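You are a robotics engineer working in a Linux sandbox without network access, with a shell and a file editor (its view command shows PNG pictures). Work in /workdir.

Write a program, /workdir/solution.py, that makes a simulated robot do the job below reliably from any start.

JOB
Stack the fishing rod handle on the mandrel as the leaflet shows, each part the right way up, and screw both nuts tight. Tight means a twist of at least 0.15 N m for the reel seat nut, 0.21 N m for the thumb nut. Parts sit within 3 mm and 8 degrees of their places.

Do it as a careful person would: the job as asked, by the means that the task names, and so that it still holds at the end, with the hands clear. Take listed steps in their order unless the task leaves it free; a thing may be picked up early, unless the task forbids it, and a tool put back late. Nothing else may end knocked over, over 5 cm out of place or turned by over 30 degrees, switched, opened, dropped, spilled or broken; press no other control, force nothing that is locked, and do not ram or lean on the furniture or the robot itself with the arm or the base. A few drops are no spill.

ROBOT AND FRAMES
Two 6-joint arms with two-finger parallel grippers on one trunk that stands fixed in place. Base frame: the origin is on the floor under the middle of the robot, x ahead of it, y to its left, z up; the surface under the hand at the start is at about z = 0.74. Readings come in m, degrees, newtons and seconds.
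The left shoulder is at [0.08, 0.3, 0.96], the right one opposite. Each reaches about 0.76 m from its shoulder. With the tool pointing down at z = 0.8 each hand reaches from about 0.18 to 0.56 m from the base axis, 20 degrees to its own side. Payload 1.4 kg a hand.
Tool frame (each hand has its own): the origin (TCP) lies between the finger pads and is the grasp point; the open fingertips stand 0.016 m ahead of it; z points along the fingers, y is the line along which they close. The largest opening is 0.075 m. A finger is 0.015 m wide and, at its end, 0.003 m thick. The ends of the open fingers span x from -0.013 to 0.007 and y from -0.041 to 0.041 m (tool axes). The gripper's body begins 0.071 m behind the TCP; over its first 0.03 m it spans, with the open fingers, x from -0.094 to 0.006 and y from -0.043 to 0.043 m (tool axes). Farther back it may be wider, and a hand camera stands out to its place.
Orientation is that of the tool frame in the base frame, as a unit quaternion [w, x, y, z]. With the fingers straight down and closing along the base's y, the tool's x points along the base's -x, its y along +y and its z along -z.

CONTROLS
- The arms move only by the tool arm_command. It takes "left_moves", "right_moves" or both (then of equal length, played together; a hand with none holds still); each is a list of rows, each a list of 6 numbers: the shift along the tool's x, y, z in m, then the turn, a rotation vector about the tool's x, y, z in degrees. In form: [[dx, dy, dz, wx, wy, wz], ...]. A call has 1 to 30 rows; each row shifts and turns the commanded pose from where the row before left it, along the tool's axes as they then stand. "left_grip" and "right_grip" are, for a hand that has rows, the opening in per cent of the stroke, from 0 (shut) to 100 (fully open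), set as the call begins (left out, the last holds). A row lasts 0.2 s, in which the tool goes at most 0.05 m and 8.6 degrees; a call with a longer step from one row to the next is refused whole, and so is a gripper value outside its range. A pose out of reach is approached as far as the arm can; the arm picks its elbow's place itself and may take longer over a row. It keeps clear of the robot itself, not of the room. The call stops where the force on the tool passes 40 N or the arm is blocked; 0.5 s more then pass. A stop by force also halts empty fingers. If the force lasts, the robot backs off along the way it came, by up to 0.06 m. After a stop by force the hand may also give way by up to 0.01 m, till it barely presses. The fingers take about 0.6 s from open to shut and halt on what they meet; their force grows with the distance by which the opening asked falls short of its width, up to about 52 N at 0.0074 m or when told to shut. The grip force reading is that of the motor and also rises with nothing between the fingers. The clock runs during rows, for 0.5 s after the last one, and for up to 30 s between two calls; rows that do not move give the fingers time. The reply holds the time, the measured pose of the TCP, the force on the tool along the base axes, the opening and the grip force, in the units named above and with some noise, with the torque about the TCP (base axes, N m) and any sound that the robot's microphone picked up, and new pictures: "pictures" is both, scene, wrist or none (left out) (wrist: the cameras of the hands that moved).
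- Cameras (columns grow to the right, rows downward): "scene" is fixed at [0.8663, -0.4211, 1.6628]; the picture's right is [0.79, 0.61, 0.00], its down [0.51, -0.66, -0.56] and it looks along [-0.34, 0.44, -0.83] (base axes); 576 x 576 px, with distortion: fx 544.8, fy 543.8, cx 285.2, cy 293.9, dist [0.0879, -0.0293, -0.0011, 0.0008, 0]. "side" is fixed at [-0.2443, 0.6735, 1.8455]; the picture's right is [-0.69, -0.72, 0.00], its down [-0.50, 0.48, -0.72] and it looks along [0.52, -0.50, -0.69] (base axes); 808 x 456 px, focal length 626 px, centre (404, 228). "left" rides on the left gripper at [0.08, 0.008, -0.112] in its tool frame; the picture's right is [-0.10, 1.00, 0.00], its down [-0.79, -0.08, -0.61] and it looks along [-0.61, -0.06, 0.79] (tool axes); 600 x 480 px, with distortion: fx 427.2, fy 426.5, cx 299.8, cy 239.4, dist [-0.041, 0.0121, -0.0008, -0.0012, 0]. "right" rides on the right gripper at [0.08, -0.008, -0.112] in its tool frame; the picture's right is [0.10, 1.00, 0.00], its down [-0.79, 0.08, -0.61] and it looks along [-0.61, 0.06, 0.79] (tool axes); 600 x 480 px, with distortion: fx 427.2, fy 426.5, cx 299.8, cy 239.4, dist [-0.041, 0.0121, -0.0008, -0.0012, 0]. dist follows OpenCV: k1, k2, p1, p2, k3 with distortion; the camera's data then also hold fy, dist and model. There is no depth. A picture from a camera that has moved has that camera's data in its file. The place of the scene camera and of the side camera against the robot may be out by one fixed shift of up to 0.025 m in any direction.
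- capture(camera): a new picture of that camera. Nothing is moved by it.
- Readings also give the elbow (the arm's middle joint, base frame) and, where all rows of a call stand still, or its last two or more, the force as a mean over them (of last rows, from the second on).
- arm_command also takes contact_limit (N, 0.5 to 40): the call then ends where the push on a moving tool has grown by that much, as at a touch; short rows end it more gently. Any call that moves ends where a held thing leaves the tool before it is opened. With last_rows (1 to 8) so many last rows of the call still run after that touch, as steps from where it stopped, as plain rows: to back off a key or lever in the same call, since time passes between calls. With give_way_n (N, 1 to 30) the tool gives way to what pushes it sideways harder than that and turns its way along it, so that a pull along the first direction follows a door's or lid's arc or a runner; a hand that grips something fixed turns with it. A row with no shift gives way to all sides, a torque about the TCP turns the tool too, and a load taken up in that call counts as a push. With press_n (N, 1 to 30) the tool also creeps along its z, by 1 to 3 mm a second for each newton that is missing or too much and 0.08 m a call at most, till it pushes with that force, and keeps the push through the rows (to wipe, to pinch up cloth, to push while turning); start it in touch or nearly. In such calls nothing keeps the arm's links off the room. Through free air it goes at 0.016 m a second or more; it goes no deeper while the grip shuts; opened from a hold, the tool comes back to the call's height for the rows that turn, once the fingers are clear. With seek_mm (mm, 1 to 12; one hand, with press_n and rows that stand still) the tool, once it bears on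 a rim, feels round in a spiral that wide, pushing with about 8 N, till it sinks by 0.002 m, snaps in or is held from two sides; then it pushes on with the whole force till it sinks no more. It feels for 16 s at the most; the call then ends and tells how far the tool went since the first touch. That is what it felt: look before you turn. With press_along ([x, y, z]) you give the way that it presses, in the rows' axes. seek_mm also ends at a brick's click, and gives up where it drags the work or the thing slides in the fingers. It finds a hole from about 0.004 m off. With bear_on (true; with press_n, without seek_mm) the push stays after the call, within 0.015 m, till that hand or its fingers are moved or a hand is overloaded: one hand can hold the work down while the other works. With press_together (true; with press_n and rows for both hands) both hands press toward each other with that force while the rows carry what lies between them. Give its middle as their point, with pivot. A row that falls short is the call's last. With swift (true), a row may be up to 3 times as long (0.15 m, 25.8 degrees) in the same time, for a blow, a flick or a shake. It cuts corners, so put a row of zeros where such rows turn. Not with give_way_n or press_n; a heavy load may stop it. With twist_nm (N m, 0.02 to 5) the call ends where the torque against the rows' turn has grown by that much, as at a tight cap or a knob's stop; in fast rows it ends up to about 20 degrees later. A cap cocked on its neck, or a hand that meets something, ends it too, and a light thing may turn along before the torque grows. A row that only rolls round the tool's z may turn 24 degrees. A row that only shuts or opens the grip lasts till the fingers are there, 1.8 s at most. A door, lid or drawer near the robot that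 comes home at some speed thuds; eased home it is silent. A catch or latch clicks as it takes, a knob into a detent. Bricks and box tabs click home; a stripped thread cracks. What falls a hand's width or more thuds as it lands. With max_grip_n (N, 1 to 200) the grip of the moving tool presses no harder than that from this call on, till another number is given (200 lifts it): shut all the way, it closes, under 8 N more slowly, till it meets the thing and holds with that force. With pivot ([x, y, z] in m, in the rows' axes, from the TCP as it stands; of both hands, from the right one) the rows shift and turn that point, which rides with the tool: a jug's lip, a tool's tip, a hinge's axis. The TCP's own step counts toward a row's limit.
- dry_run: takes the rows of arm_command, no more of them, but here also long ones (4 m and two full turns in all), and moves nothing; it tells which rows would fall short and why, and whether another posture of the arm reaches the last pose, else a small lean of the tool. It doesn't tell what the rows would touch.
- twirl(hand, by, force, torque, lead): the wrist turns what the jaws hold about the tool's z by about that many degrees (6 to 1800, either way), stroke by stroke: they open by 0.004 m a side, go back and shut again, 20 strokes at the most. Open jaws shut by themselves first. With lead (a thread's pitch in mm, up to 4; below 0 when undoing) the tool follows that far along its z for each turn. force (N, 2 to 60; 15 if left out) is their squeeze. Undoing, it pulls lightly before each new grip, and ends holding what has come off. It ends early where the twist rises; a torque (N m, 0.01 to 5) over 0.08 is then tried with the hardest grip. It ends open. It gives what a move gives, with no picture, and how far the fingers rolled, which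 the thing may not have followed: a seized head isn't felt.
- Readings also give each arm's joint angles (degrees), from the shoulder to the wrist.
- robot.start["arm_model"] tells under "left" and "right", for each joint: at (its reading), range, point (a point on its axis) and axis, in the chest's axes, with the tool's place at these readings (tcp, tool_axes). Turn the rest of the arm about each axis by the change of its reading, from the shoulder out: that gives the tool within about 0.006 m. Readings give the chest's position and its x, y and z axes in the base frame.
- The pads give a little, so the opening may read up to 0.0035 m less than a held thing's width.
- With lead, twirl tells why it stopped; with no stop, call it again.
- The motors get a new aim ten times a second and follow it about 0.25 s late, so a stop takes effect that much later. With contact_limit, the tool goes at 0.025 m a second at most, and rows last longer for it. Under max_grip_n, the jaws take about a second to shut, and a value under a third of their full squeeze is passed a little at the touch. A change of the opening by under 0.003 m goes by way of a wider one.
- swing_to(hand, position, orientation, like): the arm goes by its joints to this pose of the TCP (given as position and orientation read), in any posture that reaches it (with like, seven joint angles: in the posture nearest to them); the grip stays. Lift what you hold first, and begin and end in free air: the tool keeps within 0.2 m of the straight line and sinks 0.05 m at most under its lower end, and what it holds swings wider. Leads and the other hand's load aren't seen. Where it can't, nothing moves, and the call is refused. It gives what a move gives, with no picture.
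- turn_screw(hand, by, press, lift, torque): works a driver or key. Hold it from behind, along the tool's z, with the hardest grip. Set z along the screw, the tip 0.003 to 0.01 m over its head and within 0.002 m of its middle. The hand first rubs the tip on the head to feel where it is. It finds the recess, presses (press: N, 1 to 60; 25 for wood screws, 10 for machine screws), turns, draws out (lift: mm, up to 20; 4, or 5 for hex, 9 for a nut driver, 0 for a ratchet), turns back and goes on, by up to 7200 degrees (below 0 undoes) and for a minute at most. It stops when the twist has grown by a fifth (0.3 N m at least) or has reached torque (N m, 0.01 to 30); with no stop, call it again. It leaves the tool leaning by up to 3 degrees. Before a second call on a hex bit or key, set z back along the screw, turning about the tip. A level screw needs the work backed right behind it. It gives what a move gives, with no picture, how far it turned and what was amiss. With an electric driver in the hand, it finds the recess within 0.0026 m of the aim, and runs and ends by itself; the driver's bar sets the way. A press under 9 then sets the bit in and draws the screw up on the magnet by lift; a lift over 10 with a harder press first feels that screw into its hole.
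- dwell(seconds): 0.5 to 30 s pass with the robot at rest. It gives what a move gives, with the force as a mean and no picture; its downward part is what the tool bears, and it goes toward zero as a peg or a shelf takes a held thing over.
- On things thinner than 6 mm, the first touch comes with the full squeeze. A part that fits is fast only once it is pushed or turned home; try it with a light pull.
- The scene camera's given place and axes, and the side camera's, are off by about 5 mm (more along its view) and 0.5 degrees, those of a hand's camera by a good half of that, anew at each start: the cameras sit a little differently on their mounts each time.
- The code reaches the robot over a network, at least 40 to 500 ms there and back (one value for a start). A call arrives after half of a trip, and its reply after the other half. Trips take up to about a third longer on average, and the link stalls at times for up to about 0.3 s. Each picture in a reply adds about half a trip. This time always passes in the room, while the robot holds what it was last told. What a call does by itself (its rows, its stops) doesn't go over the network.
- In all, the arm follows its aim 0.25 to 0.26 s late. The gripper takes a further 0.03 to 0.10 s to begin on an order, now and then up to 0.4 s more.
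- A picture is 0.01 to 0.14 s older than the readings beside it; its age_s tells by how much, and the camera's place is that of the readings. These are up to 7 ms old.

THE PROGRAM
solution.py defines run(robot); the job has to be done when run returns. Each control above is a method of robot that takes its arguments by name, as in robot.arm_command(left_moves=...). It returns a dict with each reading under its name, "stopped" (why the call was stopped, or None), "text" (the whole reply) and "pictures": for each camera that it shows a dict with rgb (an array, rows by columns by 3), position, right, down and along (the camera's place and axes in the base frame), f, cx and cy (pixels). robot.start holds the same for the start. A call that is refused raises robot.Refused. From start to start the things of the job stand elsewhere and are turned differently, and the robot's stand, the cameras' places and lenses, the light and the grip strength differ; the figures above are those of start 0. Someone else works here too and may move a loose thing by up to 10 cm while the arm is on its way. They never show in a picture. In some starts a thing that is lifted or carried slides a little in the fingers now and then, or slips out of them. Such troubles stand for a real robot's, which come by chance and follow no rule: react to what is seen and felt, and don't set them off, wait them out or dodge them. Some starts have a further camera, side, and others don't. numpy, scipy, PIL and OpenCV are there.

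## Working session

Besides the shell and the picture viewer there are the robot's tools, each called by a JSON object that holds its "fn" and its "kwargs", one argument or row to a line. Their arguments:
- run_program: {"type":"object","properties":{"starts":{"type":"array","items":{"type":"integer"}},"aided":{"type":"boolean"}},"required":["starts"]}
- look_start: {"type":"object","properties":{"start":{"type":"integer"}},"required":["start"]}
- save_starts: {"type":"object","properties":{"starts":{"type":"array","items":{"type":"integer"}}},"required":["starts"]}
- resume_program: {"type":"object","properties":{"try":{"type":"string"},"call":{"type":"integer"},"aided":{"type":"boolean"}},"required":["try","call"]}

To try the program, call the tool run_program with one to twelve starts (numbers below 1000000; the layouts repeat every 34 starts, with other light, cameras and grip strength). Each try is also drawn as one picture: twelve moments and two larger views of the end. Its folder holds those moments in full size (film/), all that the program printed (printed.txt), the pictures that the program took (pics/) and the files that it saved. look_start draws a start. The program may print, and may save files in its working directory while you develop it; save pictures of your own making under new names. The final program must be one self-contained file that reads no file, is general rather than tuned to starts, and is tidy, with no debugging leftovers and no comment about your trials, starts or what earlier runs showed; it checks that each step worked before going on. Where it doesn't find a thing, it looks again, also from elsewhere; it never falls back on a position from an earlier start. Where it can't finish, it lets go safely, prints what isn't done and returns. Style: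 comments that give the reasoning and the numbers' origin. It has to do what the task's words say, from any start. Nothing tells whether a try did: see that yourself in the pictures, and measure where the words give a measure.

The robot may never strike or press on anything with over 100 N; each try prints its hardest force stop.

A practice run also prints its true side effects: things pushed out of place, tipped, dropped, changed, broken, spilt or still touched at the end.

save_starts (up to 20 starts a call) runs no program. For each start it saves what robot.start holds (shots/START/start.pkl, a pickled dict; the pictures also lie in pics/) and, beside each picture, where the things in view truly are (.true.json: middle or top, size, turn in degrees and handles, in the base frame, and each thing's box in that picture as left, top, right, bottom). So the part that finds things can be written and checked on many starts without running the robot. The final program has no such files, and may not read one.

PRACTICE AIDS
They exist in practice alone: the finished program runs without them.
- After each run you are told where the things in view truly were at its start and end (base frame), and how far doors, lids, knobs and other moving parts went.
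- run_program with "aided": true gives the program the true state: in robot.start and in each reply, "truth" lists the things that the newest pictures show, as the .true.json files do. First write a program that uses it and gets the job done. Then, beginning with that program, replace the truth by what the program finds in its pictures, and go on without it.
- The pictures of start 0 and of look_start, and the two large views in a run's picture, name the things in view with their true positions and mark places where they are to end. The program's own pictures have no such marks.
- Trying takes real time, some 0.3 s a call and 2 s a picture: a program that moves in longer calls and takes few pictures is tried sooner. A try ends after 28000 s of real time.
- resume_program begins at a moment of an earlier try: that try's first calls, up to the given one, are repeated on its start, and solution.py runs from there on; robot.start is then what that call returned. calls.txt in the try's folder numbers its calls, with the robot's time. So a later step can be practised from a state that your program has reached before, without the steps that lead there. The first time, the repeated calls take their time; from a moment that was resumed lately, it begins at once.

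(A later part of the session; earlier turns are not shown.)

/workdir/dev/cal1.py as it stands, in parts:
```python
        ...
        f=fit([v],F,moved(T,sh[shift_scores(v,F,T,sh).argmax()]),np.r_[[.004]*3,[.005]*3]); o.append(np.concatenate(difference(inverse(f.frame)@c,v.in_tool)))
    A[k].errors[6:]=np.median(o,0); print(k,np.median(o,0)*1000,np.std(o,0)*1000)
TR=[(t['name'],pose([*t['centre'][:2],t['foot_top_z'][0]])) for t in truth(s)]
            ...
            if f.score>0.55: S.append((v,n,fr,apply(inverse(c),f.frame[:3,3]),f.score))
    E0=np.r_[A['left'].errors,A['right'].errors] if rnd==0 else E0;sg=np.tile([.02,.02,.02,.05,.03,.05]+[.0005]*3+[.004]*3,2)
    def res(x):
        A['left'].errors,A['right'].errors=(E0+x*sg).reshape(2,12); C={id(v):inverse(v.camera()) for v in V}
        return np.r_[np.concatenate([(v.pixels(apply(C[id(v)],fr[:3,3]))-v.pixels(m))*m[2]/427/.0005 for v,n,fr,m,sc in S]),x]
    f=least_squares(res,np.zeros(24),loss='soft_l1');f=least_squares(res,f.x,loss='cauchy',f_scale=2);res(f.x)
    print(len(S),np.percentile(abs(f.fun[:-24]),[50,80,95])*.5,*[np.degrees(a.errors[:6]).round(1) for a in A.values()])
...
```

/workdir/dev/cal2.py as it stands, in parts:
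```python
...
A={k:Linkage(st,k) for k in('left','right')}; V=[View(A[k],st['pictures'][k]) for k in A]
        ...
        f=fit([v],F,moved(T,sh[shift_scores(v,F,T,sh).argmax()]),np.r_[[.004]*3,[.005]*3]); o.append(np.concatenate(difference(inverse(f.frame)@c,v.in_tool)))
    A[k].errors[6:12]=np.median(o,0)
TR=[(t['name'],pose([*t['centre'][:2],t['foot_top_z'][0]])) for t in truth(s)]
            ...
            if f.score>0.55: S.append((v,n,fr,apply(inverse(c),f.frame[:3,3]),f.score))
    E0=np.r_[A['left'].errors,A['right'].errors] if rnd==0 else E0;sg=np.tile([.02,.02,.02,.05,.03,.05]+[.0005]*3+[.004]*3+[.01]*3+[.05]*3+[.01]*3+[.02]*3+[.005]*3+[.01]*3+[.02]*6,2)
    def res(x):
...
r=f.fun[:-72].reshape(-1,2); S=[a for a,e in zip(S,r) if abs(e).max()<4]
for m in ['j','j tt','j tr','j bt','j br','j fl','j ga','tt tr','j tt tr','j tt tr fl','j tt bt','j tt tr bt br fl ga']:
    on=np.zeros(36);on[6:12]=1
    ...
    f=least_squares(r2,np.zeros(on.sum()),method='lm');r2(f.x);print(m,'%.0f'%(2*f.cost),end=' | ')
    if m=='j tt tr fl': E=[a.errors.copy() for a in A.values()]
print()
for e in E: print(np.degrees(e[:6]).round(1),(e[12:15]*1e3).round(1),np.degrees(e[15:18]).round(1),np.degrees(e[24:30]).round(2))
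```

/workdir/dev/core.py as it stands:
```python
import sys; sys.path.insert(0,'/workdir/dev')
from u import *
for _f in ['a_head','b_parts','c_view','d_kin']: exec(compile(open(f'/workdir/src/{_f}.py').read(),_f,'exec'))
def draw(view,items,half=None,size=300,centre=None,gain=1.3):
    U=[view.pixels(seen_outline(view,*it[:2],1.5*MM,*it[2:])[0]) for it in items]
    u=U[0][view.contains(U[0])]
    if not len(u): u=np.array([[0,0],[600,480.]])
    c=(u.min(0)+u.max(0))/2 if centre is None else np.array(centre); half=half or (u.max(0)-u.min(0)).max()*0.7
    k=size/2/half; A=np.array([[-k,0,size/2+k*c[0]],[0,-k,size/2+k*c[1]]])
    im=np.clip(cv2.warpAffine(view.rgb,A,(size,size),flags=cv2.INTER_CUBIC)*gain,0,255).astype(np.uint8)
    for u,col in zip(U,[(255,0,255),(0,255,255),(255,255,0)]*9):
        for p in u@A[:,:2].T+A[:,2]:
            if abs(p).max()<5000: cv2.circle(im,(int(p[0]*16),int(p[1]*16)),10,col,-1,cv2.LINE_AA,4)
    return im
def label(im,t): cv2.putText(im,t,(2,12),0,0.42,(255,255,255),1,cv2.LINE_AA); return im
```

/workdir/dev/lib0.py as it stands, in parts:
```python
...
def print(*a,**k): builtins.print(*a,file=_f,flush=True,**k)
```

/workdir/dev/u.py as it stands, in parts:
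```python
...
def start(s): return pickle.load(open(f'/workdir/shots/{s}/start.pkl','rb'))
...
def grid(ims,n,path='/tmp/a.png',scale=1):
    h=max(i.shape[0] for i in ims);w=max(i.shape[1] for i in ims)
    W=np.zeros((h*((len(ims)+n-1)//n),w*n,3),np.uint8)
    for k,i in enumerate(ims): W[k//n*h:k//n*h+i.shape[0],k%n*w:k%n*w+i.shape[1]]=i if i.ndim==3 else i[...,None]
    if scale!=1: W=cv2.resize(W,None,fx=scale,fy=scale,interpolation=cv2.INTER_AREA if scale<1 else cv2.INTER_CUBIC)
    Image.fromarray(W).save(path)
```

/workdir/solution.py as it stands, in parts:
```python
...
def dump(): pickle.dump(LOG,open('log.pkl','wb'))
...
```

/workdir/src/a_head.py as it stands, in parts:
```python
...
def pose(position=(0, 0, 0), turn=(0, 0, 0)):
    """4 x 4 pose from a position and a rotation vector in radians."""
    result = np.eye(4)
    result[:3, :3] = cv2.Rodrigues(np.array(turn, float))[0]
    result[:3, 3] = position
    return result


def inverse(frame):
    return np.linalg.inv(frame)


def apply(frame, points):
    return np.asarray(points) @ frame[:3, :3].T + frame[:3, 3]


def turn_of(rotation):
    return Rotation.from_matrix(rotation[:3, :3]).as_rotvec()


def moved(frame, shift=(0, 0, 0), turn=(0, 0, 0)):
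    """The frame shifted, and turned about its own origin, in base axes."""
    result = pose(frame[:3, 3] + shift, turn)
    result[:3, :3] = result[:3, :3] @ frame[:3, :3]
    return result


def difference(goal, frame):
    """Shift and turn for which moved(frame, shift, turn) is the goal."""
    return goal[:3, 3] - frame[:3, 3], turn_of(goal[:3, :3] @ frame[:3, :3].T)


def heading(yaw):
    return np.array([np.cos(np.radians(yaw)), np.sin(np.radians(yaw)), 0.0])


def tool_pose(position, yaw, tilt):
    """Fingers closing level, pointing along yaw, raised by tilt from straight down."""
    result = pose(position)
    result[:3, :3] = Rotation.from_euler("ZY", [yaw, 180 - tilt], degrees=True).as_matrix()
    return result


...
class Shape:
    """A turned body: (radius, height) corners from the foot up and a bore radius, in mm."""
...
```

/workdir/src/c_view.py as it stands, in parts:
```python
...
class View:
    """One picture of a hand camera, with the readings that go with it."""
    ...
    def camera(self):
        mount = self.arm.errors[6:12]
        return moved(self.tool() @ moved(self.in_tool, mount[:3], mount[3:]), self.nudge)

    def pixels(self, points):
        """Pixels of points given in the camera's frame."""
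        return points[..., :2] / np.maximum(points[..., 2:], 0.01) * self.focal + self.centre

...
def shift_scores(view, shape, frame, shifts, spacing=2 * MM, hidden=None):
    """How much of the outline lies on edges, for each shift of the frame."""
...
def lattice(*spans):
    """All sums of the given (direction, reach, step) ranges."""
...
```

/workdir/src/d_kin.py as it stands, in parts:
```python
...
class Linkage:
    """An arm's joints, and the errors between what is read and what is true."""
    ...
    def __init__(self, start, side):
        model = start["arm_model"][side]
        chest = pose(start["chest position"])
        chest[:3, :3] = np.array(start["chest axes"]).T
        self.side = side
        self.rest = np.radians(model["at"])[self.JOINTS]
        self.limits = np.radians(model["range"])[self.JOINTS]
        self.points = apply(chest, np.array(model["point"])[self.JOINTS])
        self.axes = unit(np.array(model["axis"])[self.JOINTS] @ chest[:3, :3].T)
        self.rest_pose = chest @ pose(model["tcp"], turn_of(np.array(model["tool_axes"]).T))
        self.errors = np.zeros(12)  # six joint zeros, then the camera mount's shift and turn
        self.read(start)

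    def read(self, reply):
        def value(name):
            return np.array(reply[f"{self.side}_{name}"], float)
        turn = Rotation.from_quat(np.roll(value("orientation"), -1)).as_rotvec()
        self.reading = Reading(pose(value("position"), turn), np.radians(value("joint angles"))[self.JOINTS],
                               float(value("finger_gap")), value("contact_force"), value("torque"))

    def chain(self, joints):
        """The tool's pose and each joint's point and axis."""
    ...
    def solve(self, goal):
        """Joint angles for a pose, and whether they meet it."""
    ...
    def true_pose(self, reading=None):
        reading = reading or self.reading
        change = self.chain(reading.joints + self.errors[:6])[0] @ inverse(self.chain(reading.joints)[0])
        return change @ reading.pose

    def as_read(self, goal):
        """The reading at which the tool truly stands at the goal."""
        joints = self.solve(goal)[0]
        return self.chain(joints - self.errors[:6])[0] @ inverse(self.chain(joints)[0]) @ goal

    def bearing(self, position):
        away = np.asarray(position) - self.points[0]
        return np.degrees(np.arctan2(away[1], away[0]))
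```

```bash
cd /workdir; python3 - <<'E'
s=open('dev/cal2.py').read()
s=s.replace("[.02,.02,.02,.05,.03,.05]","[.05]*6").replace("[.05]*3+[.01]*3+[.02]*3","[.05]*3+[.03]*3+[.02]*3")
s=s.replace("['j','j tt','j tr','j bt','j br','j fl','j ga','tt tr','j tt tr','j tt tr fl','j tt bt','j tt tr bt br fl ga']","['j bt','j bt fl','j bt tt','j bt tr','j bt br','j bt ga','j tt tr bt br fl ga']").replace("m=='j tt tr fl'","m=='j bt fl'")
s=s[:s.index("for e in E:")]+'''
for e,a in zip(E,A.values()):
    a.errors=e;a.read(st); print(np.degrees(e[:6]).round(1),(e[18:21]*1e3).round(1),np.degrees(e[24:30]).round(2),'tcp0',difference(a.true_pose(),a.reading.pose)[0]*1e3,a.reading.tau)
'''
open('dev/cal2.py','w').write(s)
E
export OMP_NUM_THREADS=1; (for s in 0 3; do python3 dev/cal2.py $s; done >/tmp/o1 2>&1 &  for s in 4 8; do python3 dev/cal2.py $s; done > /tmp/o2 2>&1; wait); cat /tmp/o1 /tmp/o2 | grep -v '^[0-9]'
```

```text
j bt 427 | j bt fl 297 | j bt tt 325 | j bt tr 404 | j bt br 283 | j bt ga 250 | j tt tr bt br fl ga 186 | 
[ 0.7 -1.9  0.5 -2.4  1.4  1. ] [-7.7  0.  -2.3] [ 0.    0.07  0.06  0.43  1.07 -0.  ] tcp0 [-0.614 -0.636  0.354] [ 0.     8.13   4.496  0.079 -0.002 -0.   ]
[ 0.4  0.7  0.   1.3  0.3 -3.9] [9.1 1.5 3.8] [ 0.   -0.01  0.06  0.32  0.62 -0.  ] tcp0 [ 1.272 -0.193  1.082] [ 0.     8.157  4.507  0.093 -0.002 -0.   ]
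j bt 382 | j bt fl 316 | j bt tt 324 | j bt tr 365 | j bt br 237 | j bt ga 263 | j tt tr bt br fl ga 137 | 
[-0.   2.   0.2  1.6 -0.6  0.6] [15.   2.6 10.6] [ 0.   -0.06  0.14  0.06  0.71 -0.  ] tcp0 [1.764 0.55  1.314] [ 0.     8.149  4.512  0.096 -0.001 -0.   ]
[-0.1  1.5  0.3 -3.6 -0.3  3.7] [-11.6  -5.    9.8] [ 0.   -0.02 -0.13  0.38 -0.36  0.  ] tcp0 [ 2.959 -2.161  0.676] [ 0.     8.151  4.504  0.087  0.004 -0.   ]
j bt 314 | j bt fl 239 | j bt tt 238 | j bt tr 278 | j bt br 220 | j bt ga 231 | j tt tr bt br fl ga 90 | 
[-0.7 -0.9  0.7 -2.2 -1.7  2.1] [1.7 2.5 5.5] [ 0.    0.05  0.25  0.22 -0.1   0.  ] tcp0 [1.871 0.229 0.412] [ 0.     8.148  4.513  0.094 -0.001 -0.   ]
[ 0.5  1.   0.2 -0.3  0.5  1.8] [ 3.9 -2.6  8.1] [ 0.    0.01 -0.06  0.74  0.4   0.  ] tcp0 [4.003 0.129 2.393] [ 0.     8.156  4.506  0.093 -0.001 -0.   ]
j bt 389 | j bt fl 292 | j bt tt 293 | j bt tr 339 | j bt br 283 | j bt ga 242 | j tt tr bt br fl ga 170 | 
[ 0.5  0.5 -0.9 -2.6  0.1  2.8] [-11.    4.9   4.8] [ 0.   -0.    0.16  0.21  1.05 -0.  ] tcp0 [ 0.19  -0.05   0.981] [ 0.     8.13   4.507  0.082  0.004 -0.   ]
[ 0.3 -0.5  0.2  1.6  0.5  3.5] [11.4 -2.1  2.1] [0.   0.05 0.09 0.32 0.04 0.  ] tcp0 [1.762 0.81  1.999] [ 0.     8.156  4.508  0.093 -0.002  0.   ]
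```

```bash
cd /workdir; python3 - <<'E'
s=open('src/d_kin.py').read()
s=s.replace("""        self.errors = np.zeros(12)  # six joint zeros, then the camera mount's shift and turn
        self.read(start)
""","""        self.set_errors(np.zeros(15))
        self.read(start)

    def set_errors(self, errors):
        \"\"\"Six joint zeros, the camera mount's shift and turn, the TCP's shift at the start.\"\"\"
        self.errors = errors
        self.base = pose(self.rest_pose[:3, 3] + errors[12:] - self.chain(self.rest + errors[:6])[0][:3, 3])
""")
s=s.replace("return change @ reading.pose","return self.base @ change @ reading.pose")
s=s.replace("""        joints = self.solve(goal)[0]
        return self.chain(joints - self""","""        goal = inverse(self.base) @ goal
        joints = self.solve(goal)[0]
        return self.chain(joints - self""")
open('src/d_kin.py','w').write(s)
s=open('dev/cal1.py').read()
s=s.replace("errors[6:]=np","errors[6:12]=np").replace("[.02,.02,.02,.05,.03,.05]+[.0005]*3+[.004]*3","[.01,.02,.015,.045,.02,.05]+[.0005]*3+[.004]*3+[.003]*3").replace("zeros(24)","zeros(30)").replace("[:-24]","[:-30]")
s=s.replace("A['left'].errors,A['right'].errors=(E0+x*sg).reshape(2,12);","[a.set_errors(e) for a,e in zip(A.values(),(E0+x*sg).reshape(2,15))];").replace("; print(k,np.median(o,0)*1000,np.std(o,0)*1000)","")
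open('dev/cal1.py','w').write(s)
E
export OMP_NUM_THREADS=1; (for s in 0 3; do python3 dev/cal1.py $s; done >/tmp/o1 2>&1 &  for s in 4 8; do python3 dev/cal1.py $s; done > /tmp/o2 2>&1; wait); cat /tmp/o1 /tmp/o2 | awk 'NR%3==0'
cat >> dev/core.py <<'E'
def load6(s):
    d=f'/workdir/runs/006_start{s}'
    LOG=pickle.load(open(d+'/log.pkl','rb')); st=pickle.load(open(d+'/start.pkl','rb'))
    A={k:Linkage(st,k) for k in('left','right')}; V=[View(A[k],st['pictures'][k]) for k in A]
    for _,k,_,_,r in LOG: A[k].read(r); V.append(View(A[k],r['pictures'][k]))
    E,S=pickle.load(open(f'/workdir/dev/cal{s}.pkl','rb'))
    for a,e in zip(A.values(),E): a.set_errors(e)
    return A,V,S
E
cat > /tmp/s.py <<'E'
exec(open('/workdir/dev/core.py').read())
ims=[]
for s in(0,3,4,8):
    A,V,S=load6(s)
    ROD=Shape([(4,-150),(4,0)])
    for ids in([10,11,13,14,15,16,18,19],[29,30,32,33,34,35,37,38]):
        vs=[V[i] for i in ids]; fr=pose([.5,.05,1.0]); sh=lattice(([1,0,0],.04,.0007),([0,1,0],.04,.0007))
        sc=sum(shift_scores(v,ROD,fr,sh,6*MM) for v in vs)/len(vs); fr=moved(fr,sh[sc.argmax()]); fr=fit(vs,ROD,fr,[.005,.005,0,.01,.01,0]).frame
        TIP=Shape([(4,-18),(4,-2),(3,0)]); sh=lattice((UP,.05,.0003)); sc2=sum(shift_scores(v,TIP,fr,sh,MM) for v in vs); fr=moved(fr,sh[sc2.argmax()])
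        print(s,sc.max(),fr[:3,3]*1000,np.degrees(turn_of(fr)))
    if s in(0,8):
        M=Shape([(14,-262),(14,-260),(4,-260),(4,-18),(4,-2),(3,0)])
        for i,z,h in((30,0,30),(31,0,40),(29,-.26,50),(38,-.26,50)):
            v=V[i];ims.append(draw(v,[(M,fr)],half=h,centre=v.pixels(apply(inverse(v.camera())@fr,[0,0,z]))))
grid(ims,4)
E
python3 /tmp/s.py
```

```text
94 [0.361 0.892 1.669] [ 0.7 -0.1  0.2 -2.4  1.6  0.9] [ 0.4  0.4  0.4  1.6  0.2 -4.1]
85 [0.386 0.851 2.85 ] [-0.1  0.6  0.7  2.3 -0.8  0.3] [ 0.   0.6  0.3 -3.4 -0.4  3.9]
63 [0.49  0.945 1.639] [-0.5  0.3  1.2 -1.5 -1.7  2.2] [ 0.8  1.3 -0.1  0.2  0.6  1.9]
90 [0.414 0.849 1.734] [ 0.5  0.6 -0.8 -2.1  0.   2.8] [0.3 0.6 0.7 1.3 0.3 4.3]
0 0.5816053 [503.339  57.767 955.6  ] [0.006 0.51  0.   ]
0 0.5753322 [500.547  60.83  958.3  ] [ 0.115 -0.052  0.   ]
3 0.523964 [503.815  60.684 951.4  ] [ 0.194  0.701 -0.   ]
3 0.53203297 [ 501.598   59.184 1026.4  ] [-0.06   0.285 -0.   ]
4 0.56268334 [503.579  61.791 951.7  ] [0.39  0.578 0.   ]
4 0.50944316 [501.526  62.375 968.2  ] [ 0.602 -0.046 -0.   ]
8 0.59165424 [502.383  59.551 950.2  ] [ 0.125  0.497 -0.   ]
8 0.592886 [501.233  60.095 961.   ] [-0.088  0.574  0.   ]
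```

View /tmp/a.png

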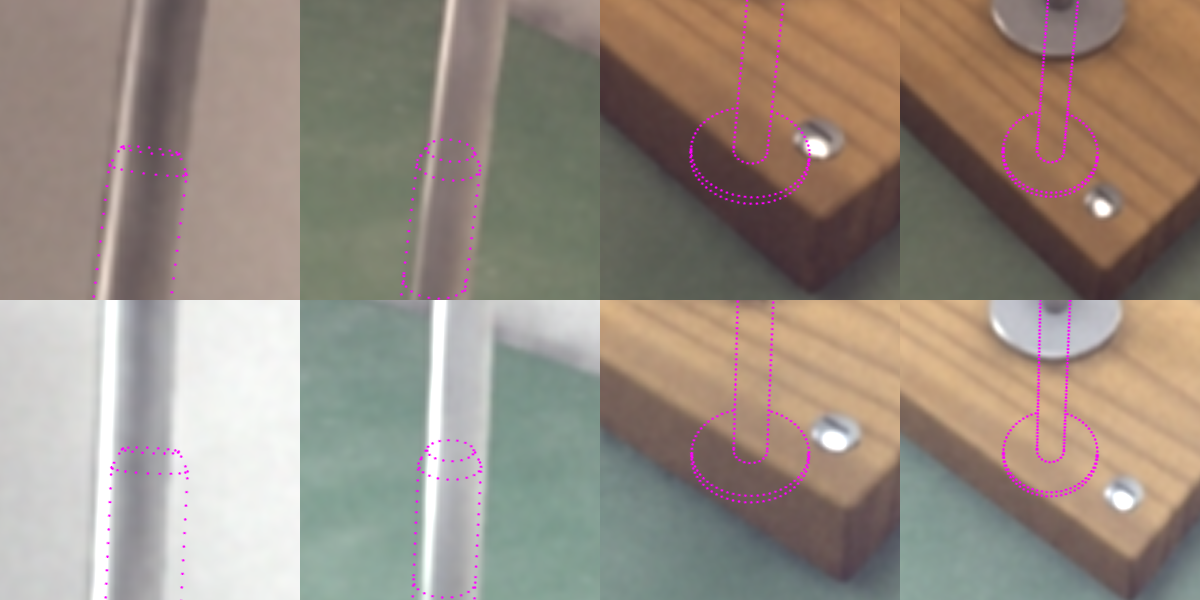

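```bash
cd /workdir; cat > /tmp/s.py <<'E'
exec(open('/workdir/dev/core.py').read())
ims=[]
for s in(0,3,4,8):
    A,V,S=load6(s)
    ROD=Shape([(4,800),(4,1000)])
    for ids in([10,11,13,14,15,16,18,19],[29,30,32,33,34,35,37,38]):
        vs=[V[i] for i in ids]; fr=pose([.5,.06,0]); sh=lattice(([1,0,0],.006,.0005),([0,1,0],.006,.0005))
        sc=sum(shift_scores(v,ROD,fr,sh,6*MM) for v in vs)/len(vs); fr=moved(fr,sh[sc.argmax()])
        TIP=Shape([(4,-5),(4,-2),(3,0)]); sh=lattice((UP,.02,.0003),([1,0,0],.003,.0005),([0,1,0],.003,.0005)); ft=moved(fr,UP*1.025); sc2=sum(shift_scores(v,TIP,ft,sh,MM) for v in vs); ft=moved(ft,sh[sc2.argmax()])
        best=[]
        for r in np.arange(14,19,.5):
            FL=Shape([(r,-2),(r,0)]);sh=lattice((UP,.008,.0005),([1,0,0],.003,.001),([0,1,0],.003,.001)); ff=moved(fr,UP*.76); sc=sum(shift_scores(v,FL,ff,sh) for v in vs+[V[ids[0]-7],V[ids[0]-1]]); best.append((sc.max(),r,*(ff[:3,3]+sh[sc.argmax()])*1000))
        print(s,ft[:3,3]*1000,np.array(max(best)))
    if s in(0,8):
        for i in(32,31):
            v=V[i];ims.append(draw(v,[(TIP,ft),(Shape([(4,-30),(4,-18)]),ft)],half=50))
        for i in(29,38):
            v=V[i];ims.append(draw(v,[(Shape([(max(best)[1],-2),(max(best)[1],0)]),pose(np.array(max(best)[2:])*MM))]))
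grid(ims,4)
E
python3 /tmp/s.py
```

```text
0 [ 502.    58.  1027.7] [  3.322  18.    501.     58.5   763.5  ]
0 [ 503.5   62.  1025.6] [  2.214  18.    500.5    64.    760.   ]
3 [ 502.    60.5 1025.6] [  3.279  17.5   499.     60.    763.5  ]
3 [ 503.    59.5 1025.6] [  2.558  18.    501.     62.    761.5  ]
4 [ 502.    62.5 1013. ] [  3.324  17.5   500.     61.    764.   ]
4 [ 504.    64.  1011.8] [  2.085  18.5   502.5    66.    757.   ]
8 [ 501.    60.  1010.6] [  3.33  17.5  499.5   59.5  765.  ]
8 [ 501.5   60.5 1009.7] [  2.107  18.    500.     61.5   762.   ]
```

View /tmp/a.png

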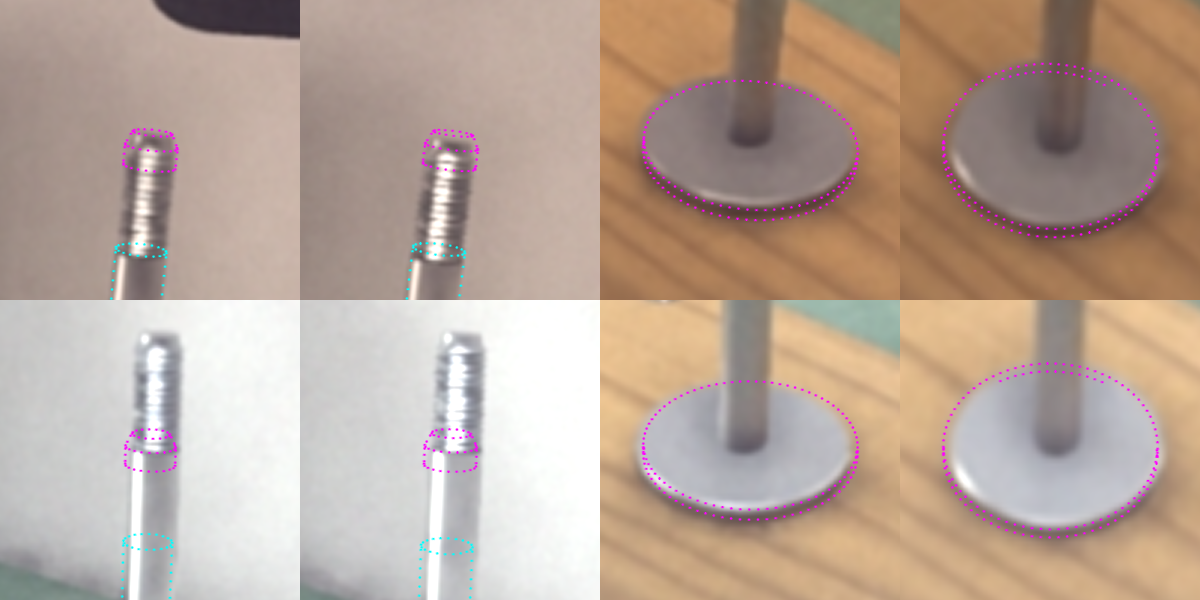

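```bash
cd /workdir; cat > /tmp/s3.py <<'E'
exec(open('/workdir/dev/core.py').read())
B={}
for s in(0,3,4,8):
    A,V,S=load6(s)
    for i,n,fr,m,sc in S:
        v=V[i]; f=pose(apply(v.camera(),m))
        if np.linalg.norm(f[:3,3]-fr[:3,3])<0.012 and (n not in B or m[2]<B[n][0]): B[n]=(m[2],label(draw(v,[(SHAPES[n],f)],size=280),n+' %.2f'%sc))
        B.setdefault('_'+n,[]).append(m[2]/apply(inverse(v.camera()),fr[:3,3])[2])
for n in SHAPES: print(n,len(B['_'+n]),np.percentile(B['_'+n],[20,50,80]))
grid([B[n][1] for n in SHAPES],5,'/tmp/b.png')
E
python3 /tmp/s3.py
```

```text
butt cap 29 [0.992 1.    1.005]
dark burl ring 8 [0.994 0.996 0.999]
green burl ring 34 [0.988 0.998 1.005]
red burl ring 27 [0.988 0.998 1.005]
cork ring 24 [0.974 0.978 0.985]
trim ring 23 [0.988 0.997 1.008]
reel seat 19 [0.987 0.996 1.   ]
wooden insert 14 [0.979 0.986 0.995]
sliding hood 17 [0.967 0.979 0.992]
cushion ring 25 [0.957 0.964 1.014]
reel seat nut 21 [0.972 0.978 0.988]
tapered foregrip 27 [0.951 0.959 0.981]
winding check 34 [0.985 0.989 1.   ]
clamp washer 23 [0.982 0.99  1.   ]
thumb nut 7 [0.981 0.997 1.034]
```

View /tmp/b.png

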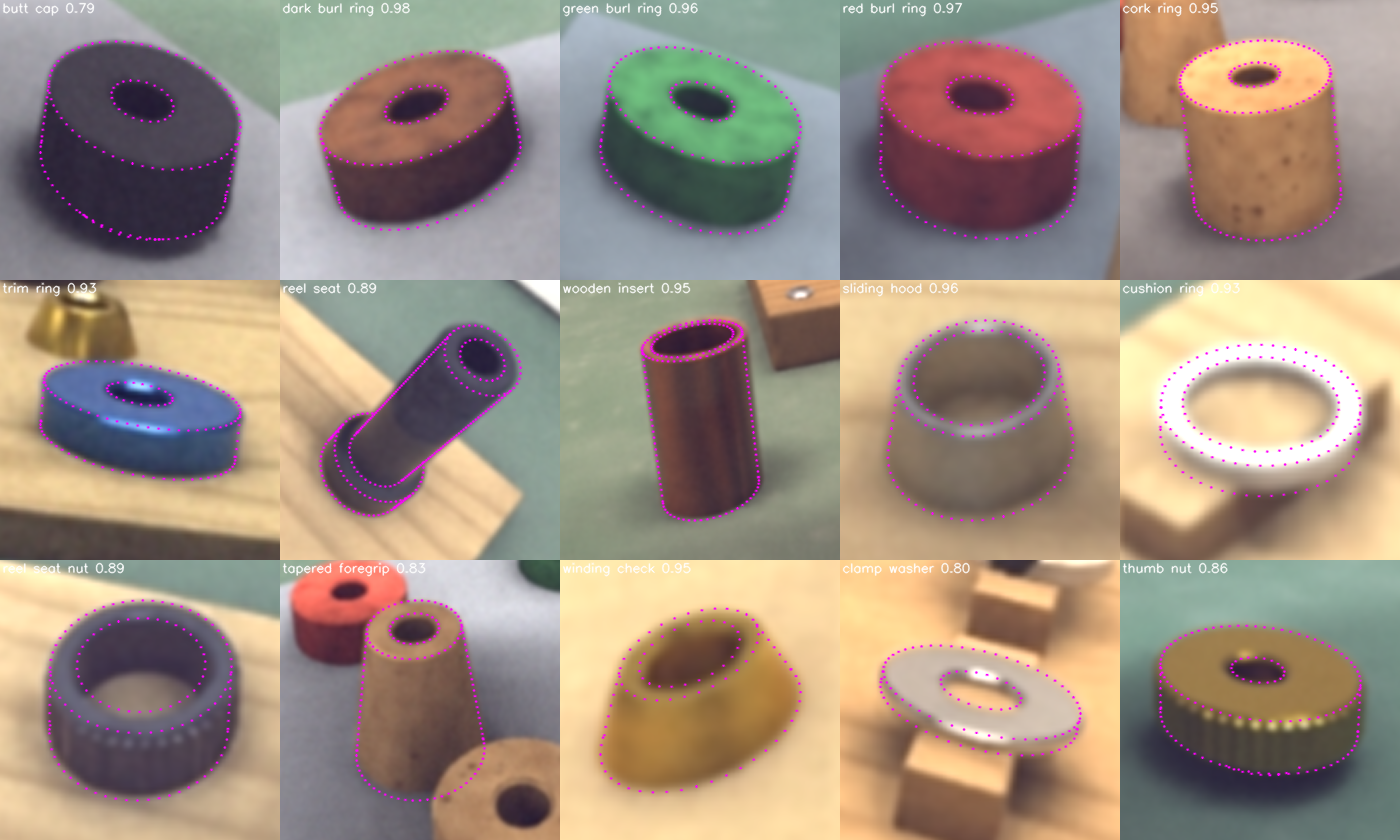

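```bash
cd /workdir; cat > src/e_arm.py <<'E'


class Arm(Linkage):
    """Moves one arm through poses given in the true base frame."""

    def __init__(self, robot, side):
        super().__init__(robot.start, side)
        self.robot = robot
        self.aim = self.reading.pose

    def rows_to(self, goal, step, turn_step):
        """Rows along the straight line from the present aim to a goal as read."""
        shift, turn = difference(goal, self.aim)
        count = int(max(np.linalg.norm(shift) / step, np.degrees(np.linalg.norm(turn)) / turn_step)) + 1
        rows = []
        for _ in range(count):
            axes = self.aim[:3, :3]
            rows.append(np.r_[shift @ axes / count, np.degrees(turn @ axes) / count].tolist())
            self.aim = moved(self.aim, shift / count, turn / count)
        return rows

    def play(self, rows, gap=None, **options):
        if gap is not None:
            options[f"{self.side}_grip"] = float(np.clip(100 * gap / 0.075, 0, 100))
        pictures = options.pop("pictures", "none")
        for first in range(0, len(rows), 30):
            options[f"{self.side}_moves"] = rows[first:first + 30]
            reply = self.robot.arm_command(pictures=pictures if first + 30 >= len(rows) else "none", **options)
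            self.read(reply)
            if reply["stopped"]:
                self.aim = self.reading.pose
                break
        return reply

    def move(self, *goals, step=45 * MM, turn_step=8.0, rest=0, **options):
        rows = [row for goal in goals for row in self.rows_to(self.as_read(goal), step, turn_step)]
        return self.play(rows + [[0.0] * 6] * rest, **options)
E
cat > dev/dbg.py <<'E'


import pickle as _pickle, time as _time, builtins as _b
np.set_printoptions(precision=1,suppress=True,linewidth=200)
_f=open('out.txt','w'); _LOG=[]
def say(*a): _b.print(*a,file=_f,flush=True)
class _Spy:
    def __init__(s,r): s.r=r; s.start=r.start; s.Refused=r.Refused; s.n=0; s.t0=_time.time(); s.f=open('log.pkl','wb'); s.note('start',{},r.start)
    def note(s,name,kw,rep):
        q=dict(rep); q['pictures']={c:{**p,'rgb':cv2.imencode('.png',np.asarray(p['rgb']))[1]} for c,p in rep.get('pictures',{}).items()}
        _pickle.dump((name,kw,q),s.f); s.f.flush()
    def __getattr__(s,name):
        def call(**kw):
            rep=getattr(s.r,name)(**kw); s.n+=1; s.note(name,kw,rep)
            o=f'  #{s.n} {name[:3]} t{rep.get("time_s",0):.0f}/{_time.time()-s.t0:.0f}'
            for k in('left','right'):
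                if k+'_moves' in kw and k+'_position' in rep: o+=f" {k[0].upper()}{len(kw[k+'_moves'])} {np.array(rep[k+'_position'])*1e3} F{np.array(rep[k+'_contact_force'])} Tz{rep[k+'_torque'][2]} g{rep[k+'_finger_gap']*1e3:.1f}/{rep[k+'_finger_force']:.0f}"
            extra=[l for l in rep['text'].split('\n') if not l.startswith(('time_s','left_','right_','chest','left joints','right joints','pictures','truth','taken'))]
            say(o,*rep.get('pictures',{}),*extra)
            return rep
        return call
E
python3 - <<'E'
import pickle
open('/workdir/dev/cals.py','w').write('CAL='+repr({s:[e.round(5).tolist() for e in pickle.load(open(f'/workdir/dev/cal{s}.pkl','rb'))[0]] for s in(0,3,4,8)})+'\n')
E
cat > dev/e3.py <<'E'
ORDER=[('butt cap',0,4),('dark burl ring',0,3),('cork ring',0,6),('green burl ring',0,3),('cork ring',0,6),('red burl ring',0,3),('trim ring',1,1.5),('reel seat',1,32),('wooden insert',0,17),('sliding hood',1,1.5),('cushion ring',1,-4),('reel seat nut',1,2)]
M=np.array([0.5005,0.060,1.026])
def grasp(foot,yaw,tilt,low):
    t=np.radians(tilt)
    return tool_pose(np.array(foot)-0.007*heading(yaw)+UP*(low*MM+0.016*np.cos(t)+0.0055*np.sin(t)),yaw,tilt)
def watch(a,z=1.03):
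    y=a.bearing(M)+(-12 if a.side=='left' else 12); return tool_pose([*(M-0.10*heading(y))[:2],z],y,50)
def run(robot):
    robot=_Spy(robot); A=[Arm(robot,'left'),Arm(robot,'right')]
    bx=[t for t in robot.start['truth'] if t['name']=='butt cap'][0]['centre'][0]
    for a,e in zip(A,CAL[{.524:0,.401:3,.371:4,.474:8}[bx]]): a.set_errors(np.array(e))
    TR=sorted(robot.start['truth'],key=lambda t:t['centre'][1]); top=0.763
    for name,k,low in ORDER:
        a,o=A[k],A[1-k]; sh=SHAPES[name]
        t=[t for t in TR if t['name']==name][0]; TR=[x for x in TR if x['centre']!=t['centre']]
        foot=np.array([*t['centre'][:2],t['foot_top_z'][0]]); yaw=a.bearing(foot); tilt=60 if name=='reel seat' else 50
        if name=='cushion ring': yaw=t['yaw']+90+8
        say('==',name,foot*1e3,yaw)
        g=grasp(foot,yaw,tilt,low); w=2*sh.radius
        a.move(moved(g,UP*.15-.04*heading(yaw)),moved(g,UP*.035-.015*heading(yaw)),gap=w+.02,rest=2,pictures='wrist')
        a.move(moved(g,UP*.004),step=.012)
        a.move(moved(g,difference(moved(g,UP*.004),a.true_pose())[0]*.7),rest=1,pictures='wrist'); say('err',difference(g,a.true_pose())[0]*1e3)
        a.move(rest=1,gap=0); 
        r=a.move(moved(g,UP*.04),step=.02,rest=1,pictures='wrist')
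        ym=a.bearing(M); over=grasp(M+UP*.007,ym,tilt,low)
        if np.linalg.norm(o.true_pose()[:3,3]-watch(o)[:3,3])>.01: o.move(moved(watch(o),[-.05,.08*(2*k-1),-.02]),watch(o),gap=.075)
        r=a.move(moved(g,UP*.16),moved(over,UP*.015-.08*heading(ym)),moved(over,UP*.015),over,rest=2,pictures='wrist')
        def held(r): return min([t for t in r['truth'] if t['name']==name],key=lambda t:-t['centre'][2])
        t=held(r); say(t); robot.capture(camera=o.side)
        cur=a.true_pose(); goal=moved(over,np.r_[cur[:2,3]+M[:2]-t['centre'][:2]-over[:2,3],0]); say('corr',(goal-over)[:3,3]*1e3)
        c=goal
        for i in range(4):
            a.move(c); e=difference(goal,a.true_pose())[0]
            if np.linalg.norm(e[:2])<.0005: break
            c=moved(c,e*.7)
        r=a.move(moved(c,-UP*.025),step=.004,rest=1,pictures='wrist'); say(held(r),'err',difference(moved(goal,-UP*.025),a.true_pose())[0]*1e3)
        if sh.bore>.006:
            r=a.move(moved(c,-UP*(1.026-.763-.115-.088)),step=.01,rest=2,pictures='wrist'); say(held(r),[t for t in r['truth'] if t['name']=='reel seat']); robot.capture(camera=o.side)
            if name=='reel seat nut': return
        z=max(top+.003-1.033,0.93-over[2,3]); r=a.move(moved(c,UP*z),step=.004 if sh.bore>.006 else .01,rest=1,pictures='wrist'); say(held(r),'err',difference(moved(goal,UP*z),a.true_pose())[0]*1e3)
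        a.move(rest=3,gap=w+.02)
        top+=.015 if name=='reel seat' else sh.height
        a.move(moved(c,UP*z-.09*heading(ym)),rest=1,pictures='wrist')
E
cat src/[a-e]_*.py dev/dbg.py dev/cals.py dev/e3.py > solution.py
```

```text
(no output)
```

{"fn": "run_program", "kwargs": {
  "starts": [0,8],
  "aided": true
}}

```text
start 0: the program ran to its end; ended at 265 s after 180 calls; force stops 1, the hardest at 40 N; side effects: rod nut is still touched; picture: runs/007_start0/film.png
truly, at the start (base frame, m): butt cap middle [0.524, 0.262, 0.758], turned -102.0 degrees; dark burl ring middle [0.639, 0.371, 0.755], turned -102.0 degrees; cork ring middle [0.538, 0.326, 0.762], turned -102.0 degrees; green burl ring middle [0.612, 0.244, 0.755], turned -102.0 degrees; cork ring middle [0.551, 0.39, 0.762], turned -102.0 degrees; red burl ring middle [0.626, 0.308, 0.755], turned -102.0 degrees; trim ring middle [0.432, -0.202, 0.753], turned -88.0 degrees; reel seat middle [0.524, -0.264, 0.793], turned -88.0 degrees; wooden insert middle [0.401, 0.141, 0.759], turned -98.0 degrees; sliding hood middle [0.434, -0.267, 0.755], turned -88.0 degrees; cushion ring middle [0.487, -0.135, 0.759], turned -88.0 degrees; tapered foregrip middle [0.582, 0.317, 0.764], turned -102.0 degrees; winding check middle [0.477, -0.2, 0.753], turned -88.0 degrees; clamp washer middle [0.43, -0.137, 0.758], turned -88.0 degrees; reel seat nut middle [0.525, -0.199, 0.754], turned -88.0 degrees; thumb nut middle [0.402, 0.01, 0.747], turned -125.0 degrees
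truly, at the end (base frame, m): butt cap middle [0.5, 0.06, 0.773], turned -120.0 degrees; dark burl ring middle [0.5, 0.06, 0.788], turned -143.0 degrees; cork ring middle [0.637, -0.006, 0.754], turned -91.0 degrees; green burl ring middle [0.5, 0.06, 0.801], turned -125.0 degrees; cork ring middle [0.5, 0.06, 0.82], turned -137.0 degrees; red burl ring middle [0.5, 0.06, 0.839], turned -137.0 degrees; trim ring middle [0.5, 0.06, 0.849], turned -67.0 degrees; reel seat middle [0.499, 0.06, 0.897], turned -57.0 degrees; wooden insert middle [0.5, 0.06, 0.888], turned -99.0 degrees; sliding hood middle [0.422, -0.277, 0.755], turned -107.0 degrees; cushion ring middle [0.5, 0.06, 0.909], turned -59.0 degrees; tapered foregrip middle [0.582, 0.317, 0.764], turned -102.0 degrees; winding check middle [0.477, -0.201, 0.753], turned -88.0 degrees; clamp washer middle [0.43, -0.137, 0.758], turned -88.0 degrees; reel seat nut middle [0.497, 0.059, 0.976], turned -63.0 degrees; thumb nut middle [0.402, 0.01, 0.747], turned -125.0 degrees

start 8: the program ran to its end; ended at 318 s after 173 calls; force stops 2, the hardest at 45 N; side effects: rod nut is still touched; picture: runs/007_start8/film.png
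truly, at the start (base frame, m): butt cap middle [0.474, 0.261, 0.758], turned -108.0 degrees; dark burl ring middle [0.6, 0.356, 0.755], turned -108.0 degrees; cork ring middle [0.494, 0.322, 0.762], turned -108.0 degrees; green burl ring middle [0.559, 0.233, 0.755], turned -108.0 degrees; cork ring middle [0.514, 0.384, 0.762], turned -108.0 degrees; red burl ring middle [0.58, 0.294, 0.755], turned -108.0 degrees; trim ring middle [0.475, -0.191, 0.753], turned -121.0 degrees; reel seat middle [0.518, -0.294, 0.793], turned -121.0 degrees; wooden insert middle [0.405, 0.189, 0.759], turned -72.0 degrees; sliding hood middle [0.441, -0.247, 0.755], turned -121.0 degrees; cushion ring middle [0.557, -0.165, 0.759], turned -121.0 degrees; tapered foregrip middle [0.537, 0.308, 0.764], turned -108.0 degrees; winding check middle [0.513, -0.215, 0.753], turned -121.0 degrees; clamp washer middle [0.509, -0.136, 0.758], turned -121.0 degrees; reel seat nut middle [0.555, -0.239, 0.754], turned -121.0 degrees; thumb nut middle [0.343, 0.064, 0.747], turned -76.0 degrees
truly, at the end (base frame, m): butt cap middle [0.5, 0.06, 0.773], turned -138.0 degrees; dark burl ring middle [0.5, 0.06, 0.788], turned -138.0 degrees; cork ring middle [0.5, 0.06, 0.807], turned -138.0 degrees; green burl ring middle [0.5, 0.06, 0.826], turned -143.0 degrees; cork ring middle [0.5, 0.06, 0.845], turned -142.0 degrees; red burl ring middle [0.5, 0.06, 0.864], turned -140.0 degrees; trim ring middle [0.5, 0.06, 0.874], turned -118.0 degrees; reel seat middle [0.5, 0.06, 0.922], turned 23.0 degrees; wooden insert middle [0.5, 0.061, 0.913], turned -85.0 degrees; sliding hood middle [0.5, 0.06, 0.939], turned -94.0 degrees; cushion ring middle [0.5, 0.061, 0.947], turned -59.0 degrees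; tapered foregrip middle [0.537, 0.308, 0.764], turned -108.0 degrees; winding check middle [0.514, -0.216, 0.753], turned -121.0 degrees; clamp washer middle [0.509, -0.137, 0.758], turned -121.0 degrees; reel seat nut middle [0.5, 0.059, 0.974], turned -90.0 degrees; thumb nut middle [0.343, 0.064, 0.747], turned -76.0 degrees
```

```bash
cd /workdir; d=$(ls -d runs/*start0 | tail -1); head -19 $d/out.txt | cut -c1-220; tail -n +20 $d/out.txt | grep -v '^  #' | sed "s/'size.*'tilt'/ tilt/; s/'name'://; s/'foot_top_z'//; s/'box.*}//" | cut -c1-160; tail -1 $d/out.txt
```

```text
== butt cap [524. 262. 749.] -4.682882991325396
  #1 arm t3/3 L12 [502.5 266.9 795.4] F[-0.7  0.1  0.3] Tz0.03 g49.0/0 left
  #2 arm t4/4 L3 [517.5 265.4 763.5] F[-0.9  0.   1.4] Tz0.05 g49.0/0
  #3 arm t5/6 L2 [518.8 265.3 760.9] F[-0.3  0.5  1.6] Tz0.0 g49.0/0 left
err [-0.   0.2 -0.7]
  #4 arm t7/8 L1 [519.8 264.9 761. ] F[-0.4  0.4  0.2] Tz-0.01 g27.8/52
  #5 arm t8/10 L3 [517.7 263.  798.4] F[ 1.6  0.  -1.1] Tz0.0 g27.8/52 left
  #6 arm t11/14 R12 [ 432.1  -15.  1040.2] F[-1.2 -1.4 -0.8] Tz-0.02 g74.9/0
  #7 arm t14/20 L14 [ 496.6   70.6 1043.3] F[ 0.4  0.7 -0.1] Tz0.01 g27.5/52 left
{'name': 'butt cap', 'centre': [0.5, 0.06, 1.038], 'size': [0.03, 0.029, 0.018], 'yaw': -126.0, 'tilt': 2, 'foot_top_z': [1.028, 1.047]}
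  #8 cap t0/22 right
corr [-0.5  1.3  0. ]
  #9 arm t15/23 L1 [ 496.3   70.8 1043.4] F[-0.2 -0.9  0.5] Tz-0.01 g27.5/52
  #10 arm t16/24 L1 [ 497.3   70.6 1045.5] F[-0.5  0.4 -0.1] Tz0.0 g27.5/52
  #11 arm t18/28 L8 [ 497.3   70.  1020.7] F[-0.5  0.   2.5] Tz-0.02 g27.5/52 left
{'name': 'butt cap', 'centre': [0.501, 0.06, 1.015], 'size': [0.03, 0.029, 0.018], 'yaw': -126.0, 'tilt': 2, 'foot_top_z': [1.006, 1.025]} err [-0.1  0.6 -1.1]
  #12 arm t21/32 L11 [496.3  70.  925.3] F[ 0.  -0.2  0.5] Tz0.01 g27.5/52 left
{'name': 'butt cap', 'centre': [0.5, 0.06, 0.92], 'size': [0.03, 0.029, 0.018], 'yaw': -126.0, 'tilt': 1, 'foot_top_z': [0.911, 0.93]} err [ 1.   0.5 -2.3]
  #13 arm t22/33 L3 [496.7  70.7 924.2] F[ 0.6 -0.2 -0.3] Tz0.0 g48.6/0 heard: thud
== dark burl ring [639. 371. 749.] 6.992201309540169
err [-0.5  0.1 -0. ]
{ 'dark burl ring', 'centre': [0.498, 0.059, 1.039],  tilt: 1, : [1.032, 1.045]}
corr [-0.6  1.5  0. ]
{ 'dark burl ring', 'centre': [0.501, 0.059, 1.029],  tilt: 6, : [1.021, 1.037]} err [ -2.3   1.2 -12.5]
{ 'dark burl ring', 'centre': [0.5, 0.06, 0.926],  tilt: 6, : [0.918, 0.934]} err [-0.6  0.7 -6.4]
== cork ring [538. 326. 749.] 3.1140889492543953
err [ 0.9 -0.  -0.3]
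{ 'cork ring', 'centre': [0.5, 0.061, 1.044],  tilt: 1, : [1.031, 1.057]}
corr [0.6 1.4 0. ]
{ 'cork ring', 'centre': [0.503, 0.059, 1.036],  tilt: 8, : [1.021, 1.051]} err [ -3.4   3.8 -14.3]
{ 'cork ring', 'centre': [0.52, 0.055, 0.961],  tilt: 72, : [0.941, 0.982]} err [-23.7  11.1 -29.8]
== green burl ring [612. 244. 749.] -5.793838964852754
err [ 0.1 -0.3 -0.2]
{ 'green burl ring', 'centre': [0.499, 0.058, 1.038],  tilt: 1, : [1.031, 1.045]}
corr [-1.   2.1  0. ]
{ 'green burl ring', 'centre': [0.5, 0.06, 1.013],  tilt: 1, : [1.006, 1.019]} err [ 0.6  1.3 -0.5]
{ 'green burl ring', 'centre': [0.5, 0.06, 0.919],  tilt: 1, : [0.912, 0.926]} err [ 0.1  1.  -1.8]
== cork ring [551. 390. 749.] 10.389046016032987
err [ 0.1 -0.2 -0.9]
{ 'cork ring', 'centre': [0.498, 0.059, 1.043],  tilt: 2, : [1.03, 1.056]}
corr [0.7 1.  0. ]
{ 'cork ring', 'centre': [0.5, 0.06, 1.02],  tilt: 5, : [1.005, 1.034]} err [-0.   1.7 -2.3]
{ 'cork ring', 'centre': [0.5, 0.06, 0.926],  tilt: 3, : [0.912, 0.939]} err [ 0.1  1.4 -5.7]
== red burl ring [626. 308. 749.] 0.8099234938778954
err [ 0.7 -0.3  0.3]
{ 'red burl ring', 'centre': [0.5, 0.056, 1.039],  tilt: 1, : [1.032, 1.045]}
corr [-2.5  2.5  0. ]
{ 'red burl ring', 'centre': [0.5, 0.06, 1.012],  tilt: 1, : [1.006, 1.019]} err [0.3 0.  0.1]
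{ 'red burl ring', 'centre': [0.5, 0.06, 0.921],  tilt: 0, : [0.914, 0.927]} err [ 0.6 -0.1 -3. ]
== trim ring [ 432. -202.  749.] 14.762519632113463
err [-0.   0.2 -0.9]
{ 'trim ring', 'centre': [0.495, 0.06, 1.033],  tilt: 1, : [1.028, 1.037]}
corr [2.6 0.8 0. ]
{ 'trim ring', 'centre': [0.501, 0.06, 1.01],  tilt: 0, : [1.006, 1.014]} err [-0.3  0.6 -0.2]
{ 'trim ring', 'centre': [0.501, 0.06, 0.916],  tilt: 1, : [0.912, 0.92]} err [ 0.6  0.3 -0.4]
== reel seat [ 524. -264.  749.] 4.437427009311631
err [-0.2 -0.4  0.7]
{ 'reel seat', 'centre': [0.497, 0.058, 1.075],  tilt: 1, : [1.031, 1.119]}
corr [3.4 0.3 0. ]
{ 'reel seat', 'centre': [0.5, 0.06, 1.048],  tilt: 1, : [1.004, 1.092]} err [ 1.1 -0.4  2. ]
{ 'reel seat', 'centre': [0.5, 0.06, 0.928],  tilt: 1, : [0.884, 0.973]} err [ 2.  -1.  -0.2]
== wooden insert [401. 141. 740.] -25.00493097713082
err [ 0.6 -0.6  0.2]
{ 'wooden insert', 'centre': [0.501, 0.061, 1.05],  tilt: 0, : [1.031, 1.069]}
corr [-1.3 -1.   0. ]
{ 'wooden insert', 'centre': [0.498, 0.059, 1.025],  tilt: 0, : [1.006, 1.044]} err [ 1.5 -1.3 -0.8]
{ 'wooden insert', 'centre': [0.497, 0.06, 0.991],  tilt: 0, : [0.853, 0.941]}]
{ 'wooden insert', 'centre': [0.499, 0.06, 0.92],  tilt: 0, : [0.901, 0.939]} err [ 0.3 -2.  -4.6]
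== sliding hood [ 434. -267.  749.] 5.043792723129102
err [ 0.3 -0.3  0.9]
{ 'sliding hood', 'centre': [0.422, -0.277, 0.755],  tilt: 0, : [0.749, 0.762]}
corr [ 14.7 184.3   0. ]
{ 'sliding hood', 'centre': [0.422, -0.277, 0.755],  tilt: 0, : [0.749, 0.762]} err [ 14.1 100.5 -12.3]
{ 'sliding hood', 'centre': [0.422, -0.277, 0.755],  tilt: 0, : [0.853, 0.941]}]
{ 'sliding hood', 'centre': [0.422, -0.277, 0.755],  tilt: 0, : [0.749, 0.762]} err [ 12.   97.6 -92.5]
== cushion ring [ 487. -135.  757.] 10.0
err [0.8 0.5 1.9]
{ 'cushion ring', 'centre': [0.493, 0.061, 1.03],  tilt: 1, : [1.028, 1.032]}
corr [2.8 1.6 0. ]
{ 'cushion ring', 'centre': [0.501, 0.061, 1.008],  tilt: 1, : [1.006, 1.01]} err [-0.  -0.6  1.9]
{ 'cushion ring', 'centre': [0.499, 0.059, 0.972],  tilt: 0, : [0.853, 0.941]}]
{ 'cushion ring', 'centre': [0.5, 0.058, 0.949],  tilt: 1, : [0.947, 0.951]} err [1.7 2.  0. ]
== reel seat nut [ 525. -199.  749.] 12.257098609898922
err [-0.3  0.5  0.1]
{ 'reel seat nut', 'centre': [0.494, 0.061, 1.03],  tilt: 0, : [1.024, 1.036]}
corr [0.7 2.3 0. ]
{ 'reel seat nut', 'centre': [0.497, 0.06, 1.011],  tilt: 1, : [1.006, 1.017]} err [1.2 1.9 1.5]
{ 'reel seat nut', 'centre': [0.497, 0.059, 0.976],  tilt: 0, : [0.853, 0.941]}]
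  #180 cap t0/390 left
```

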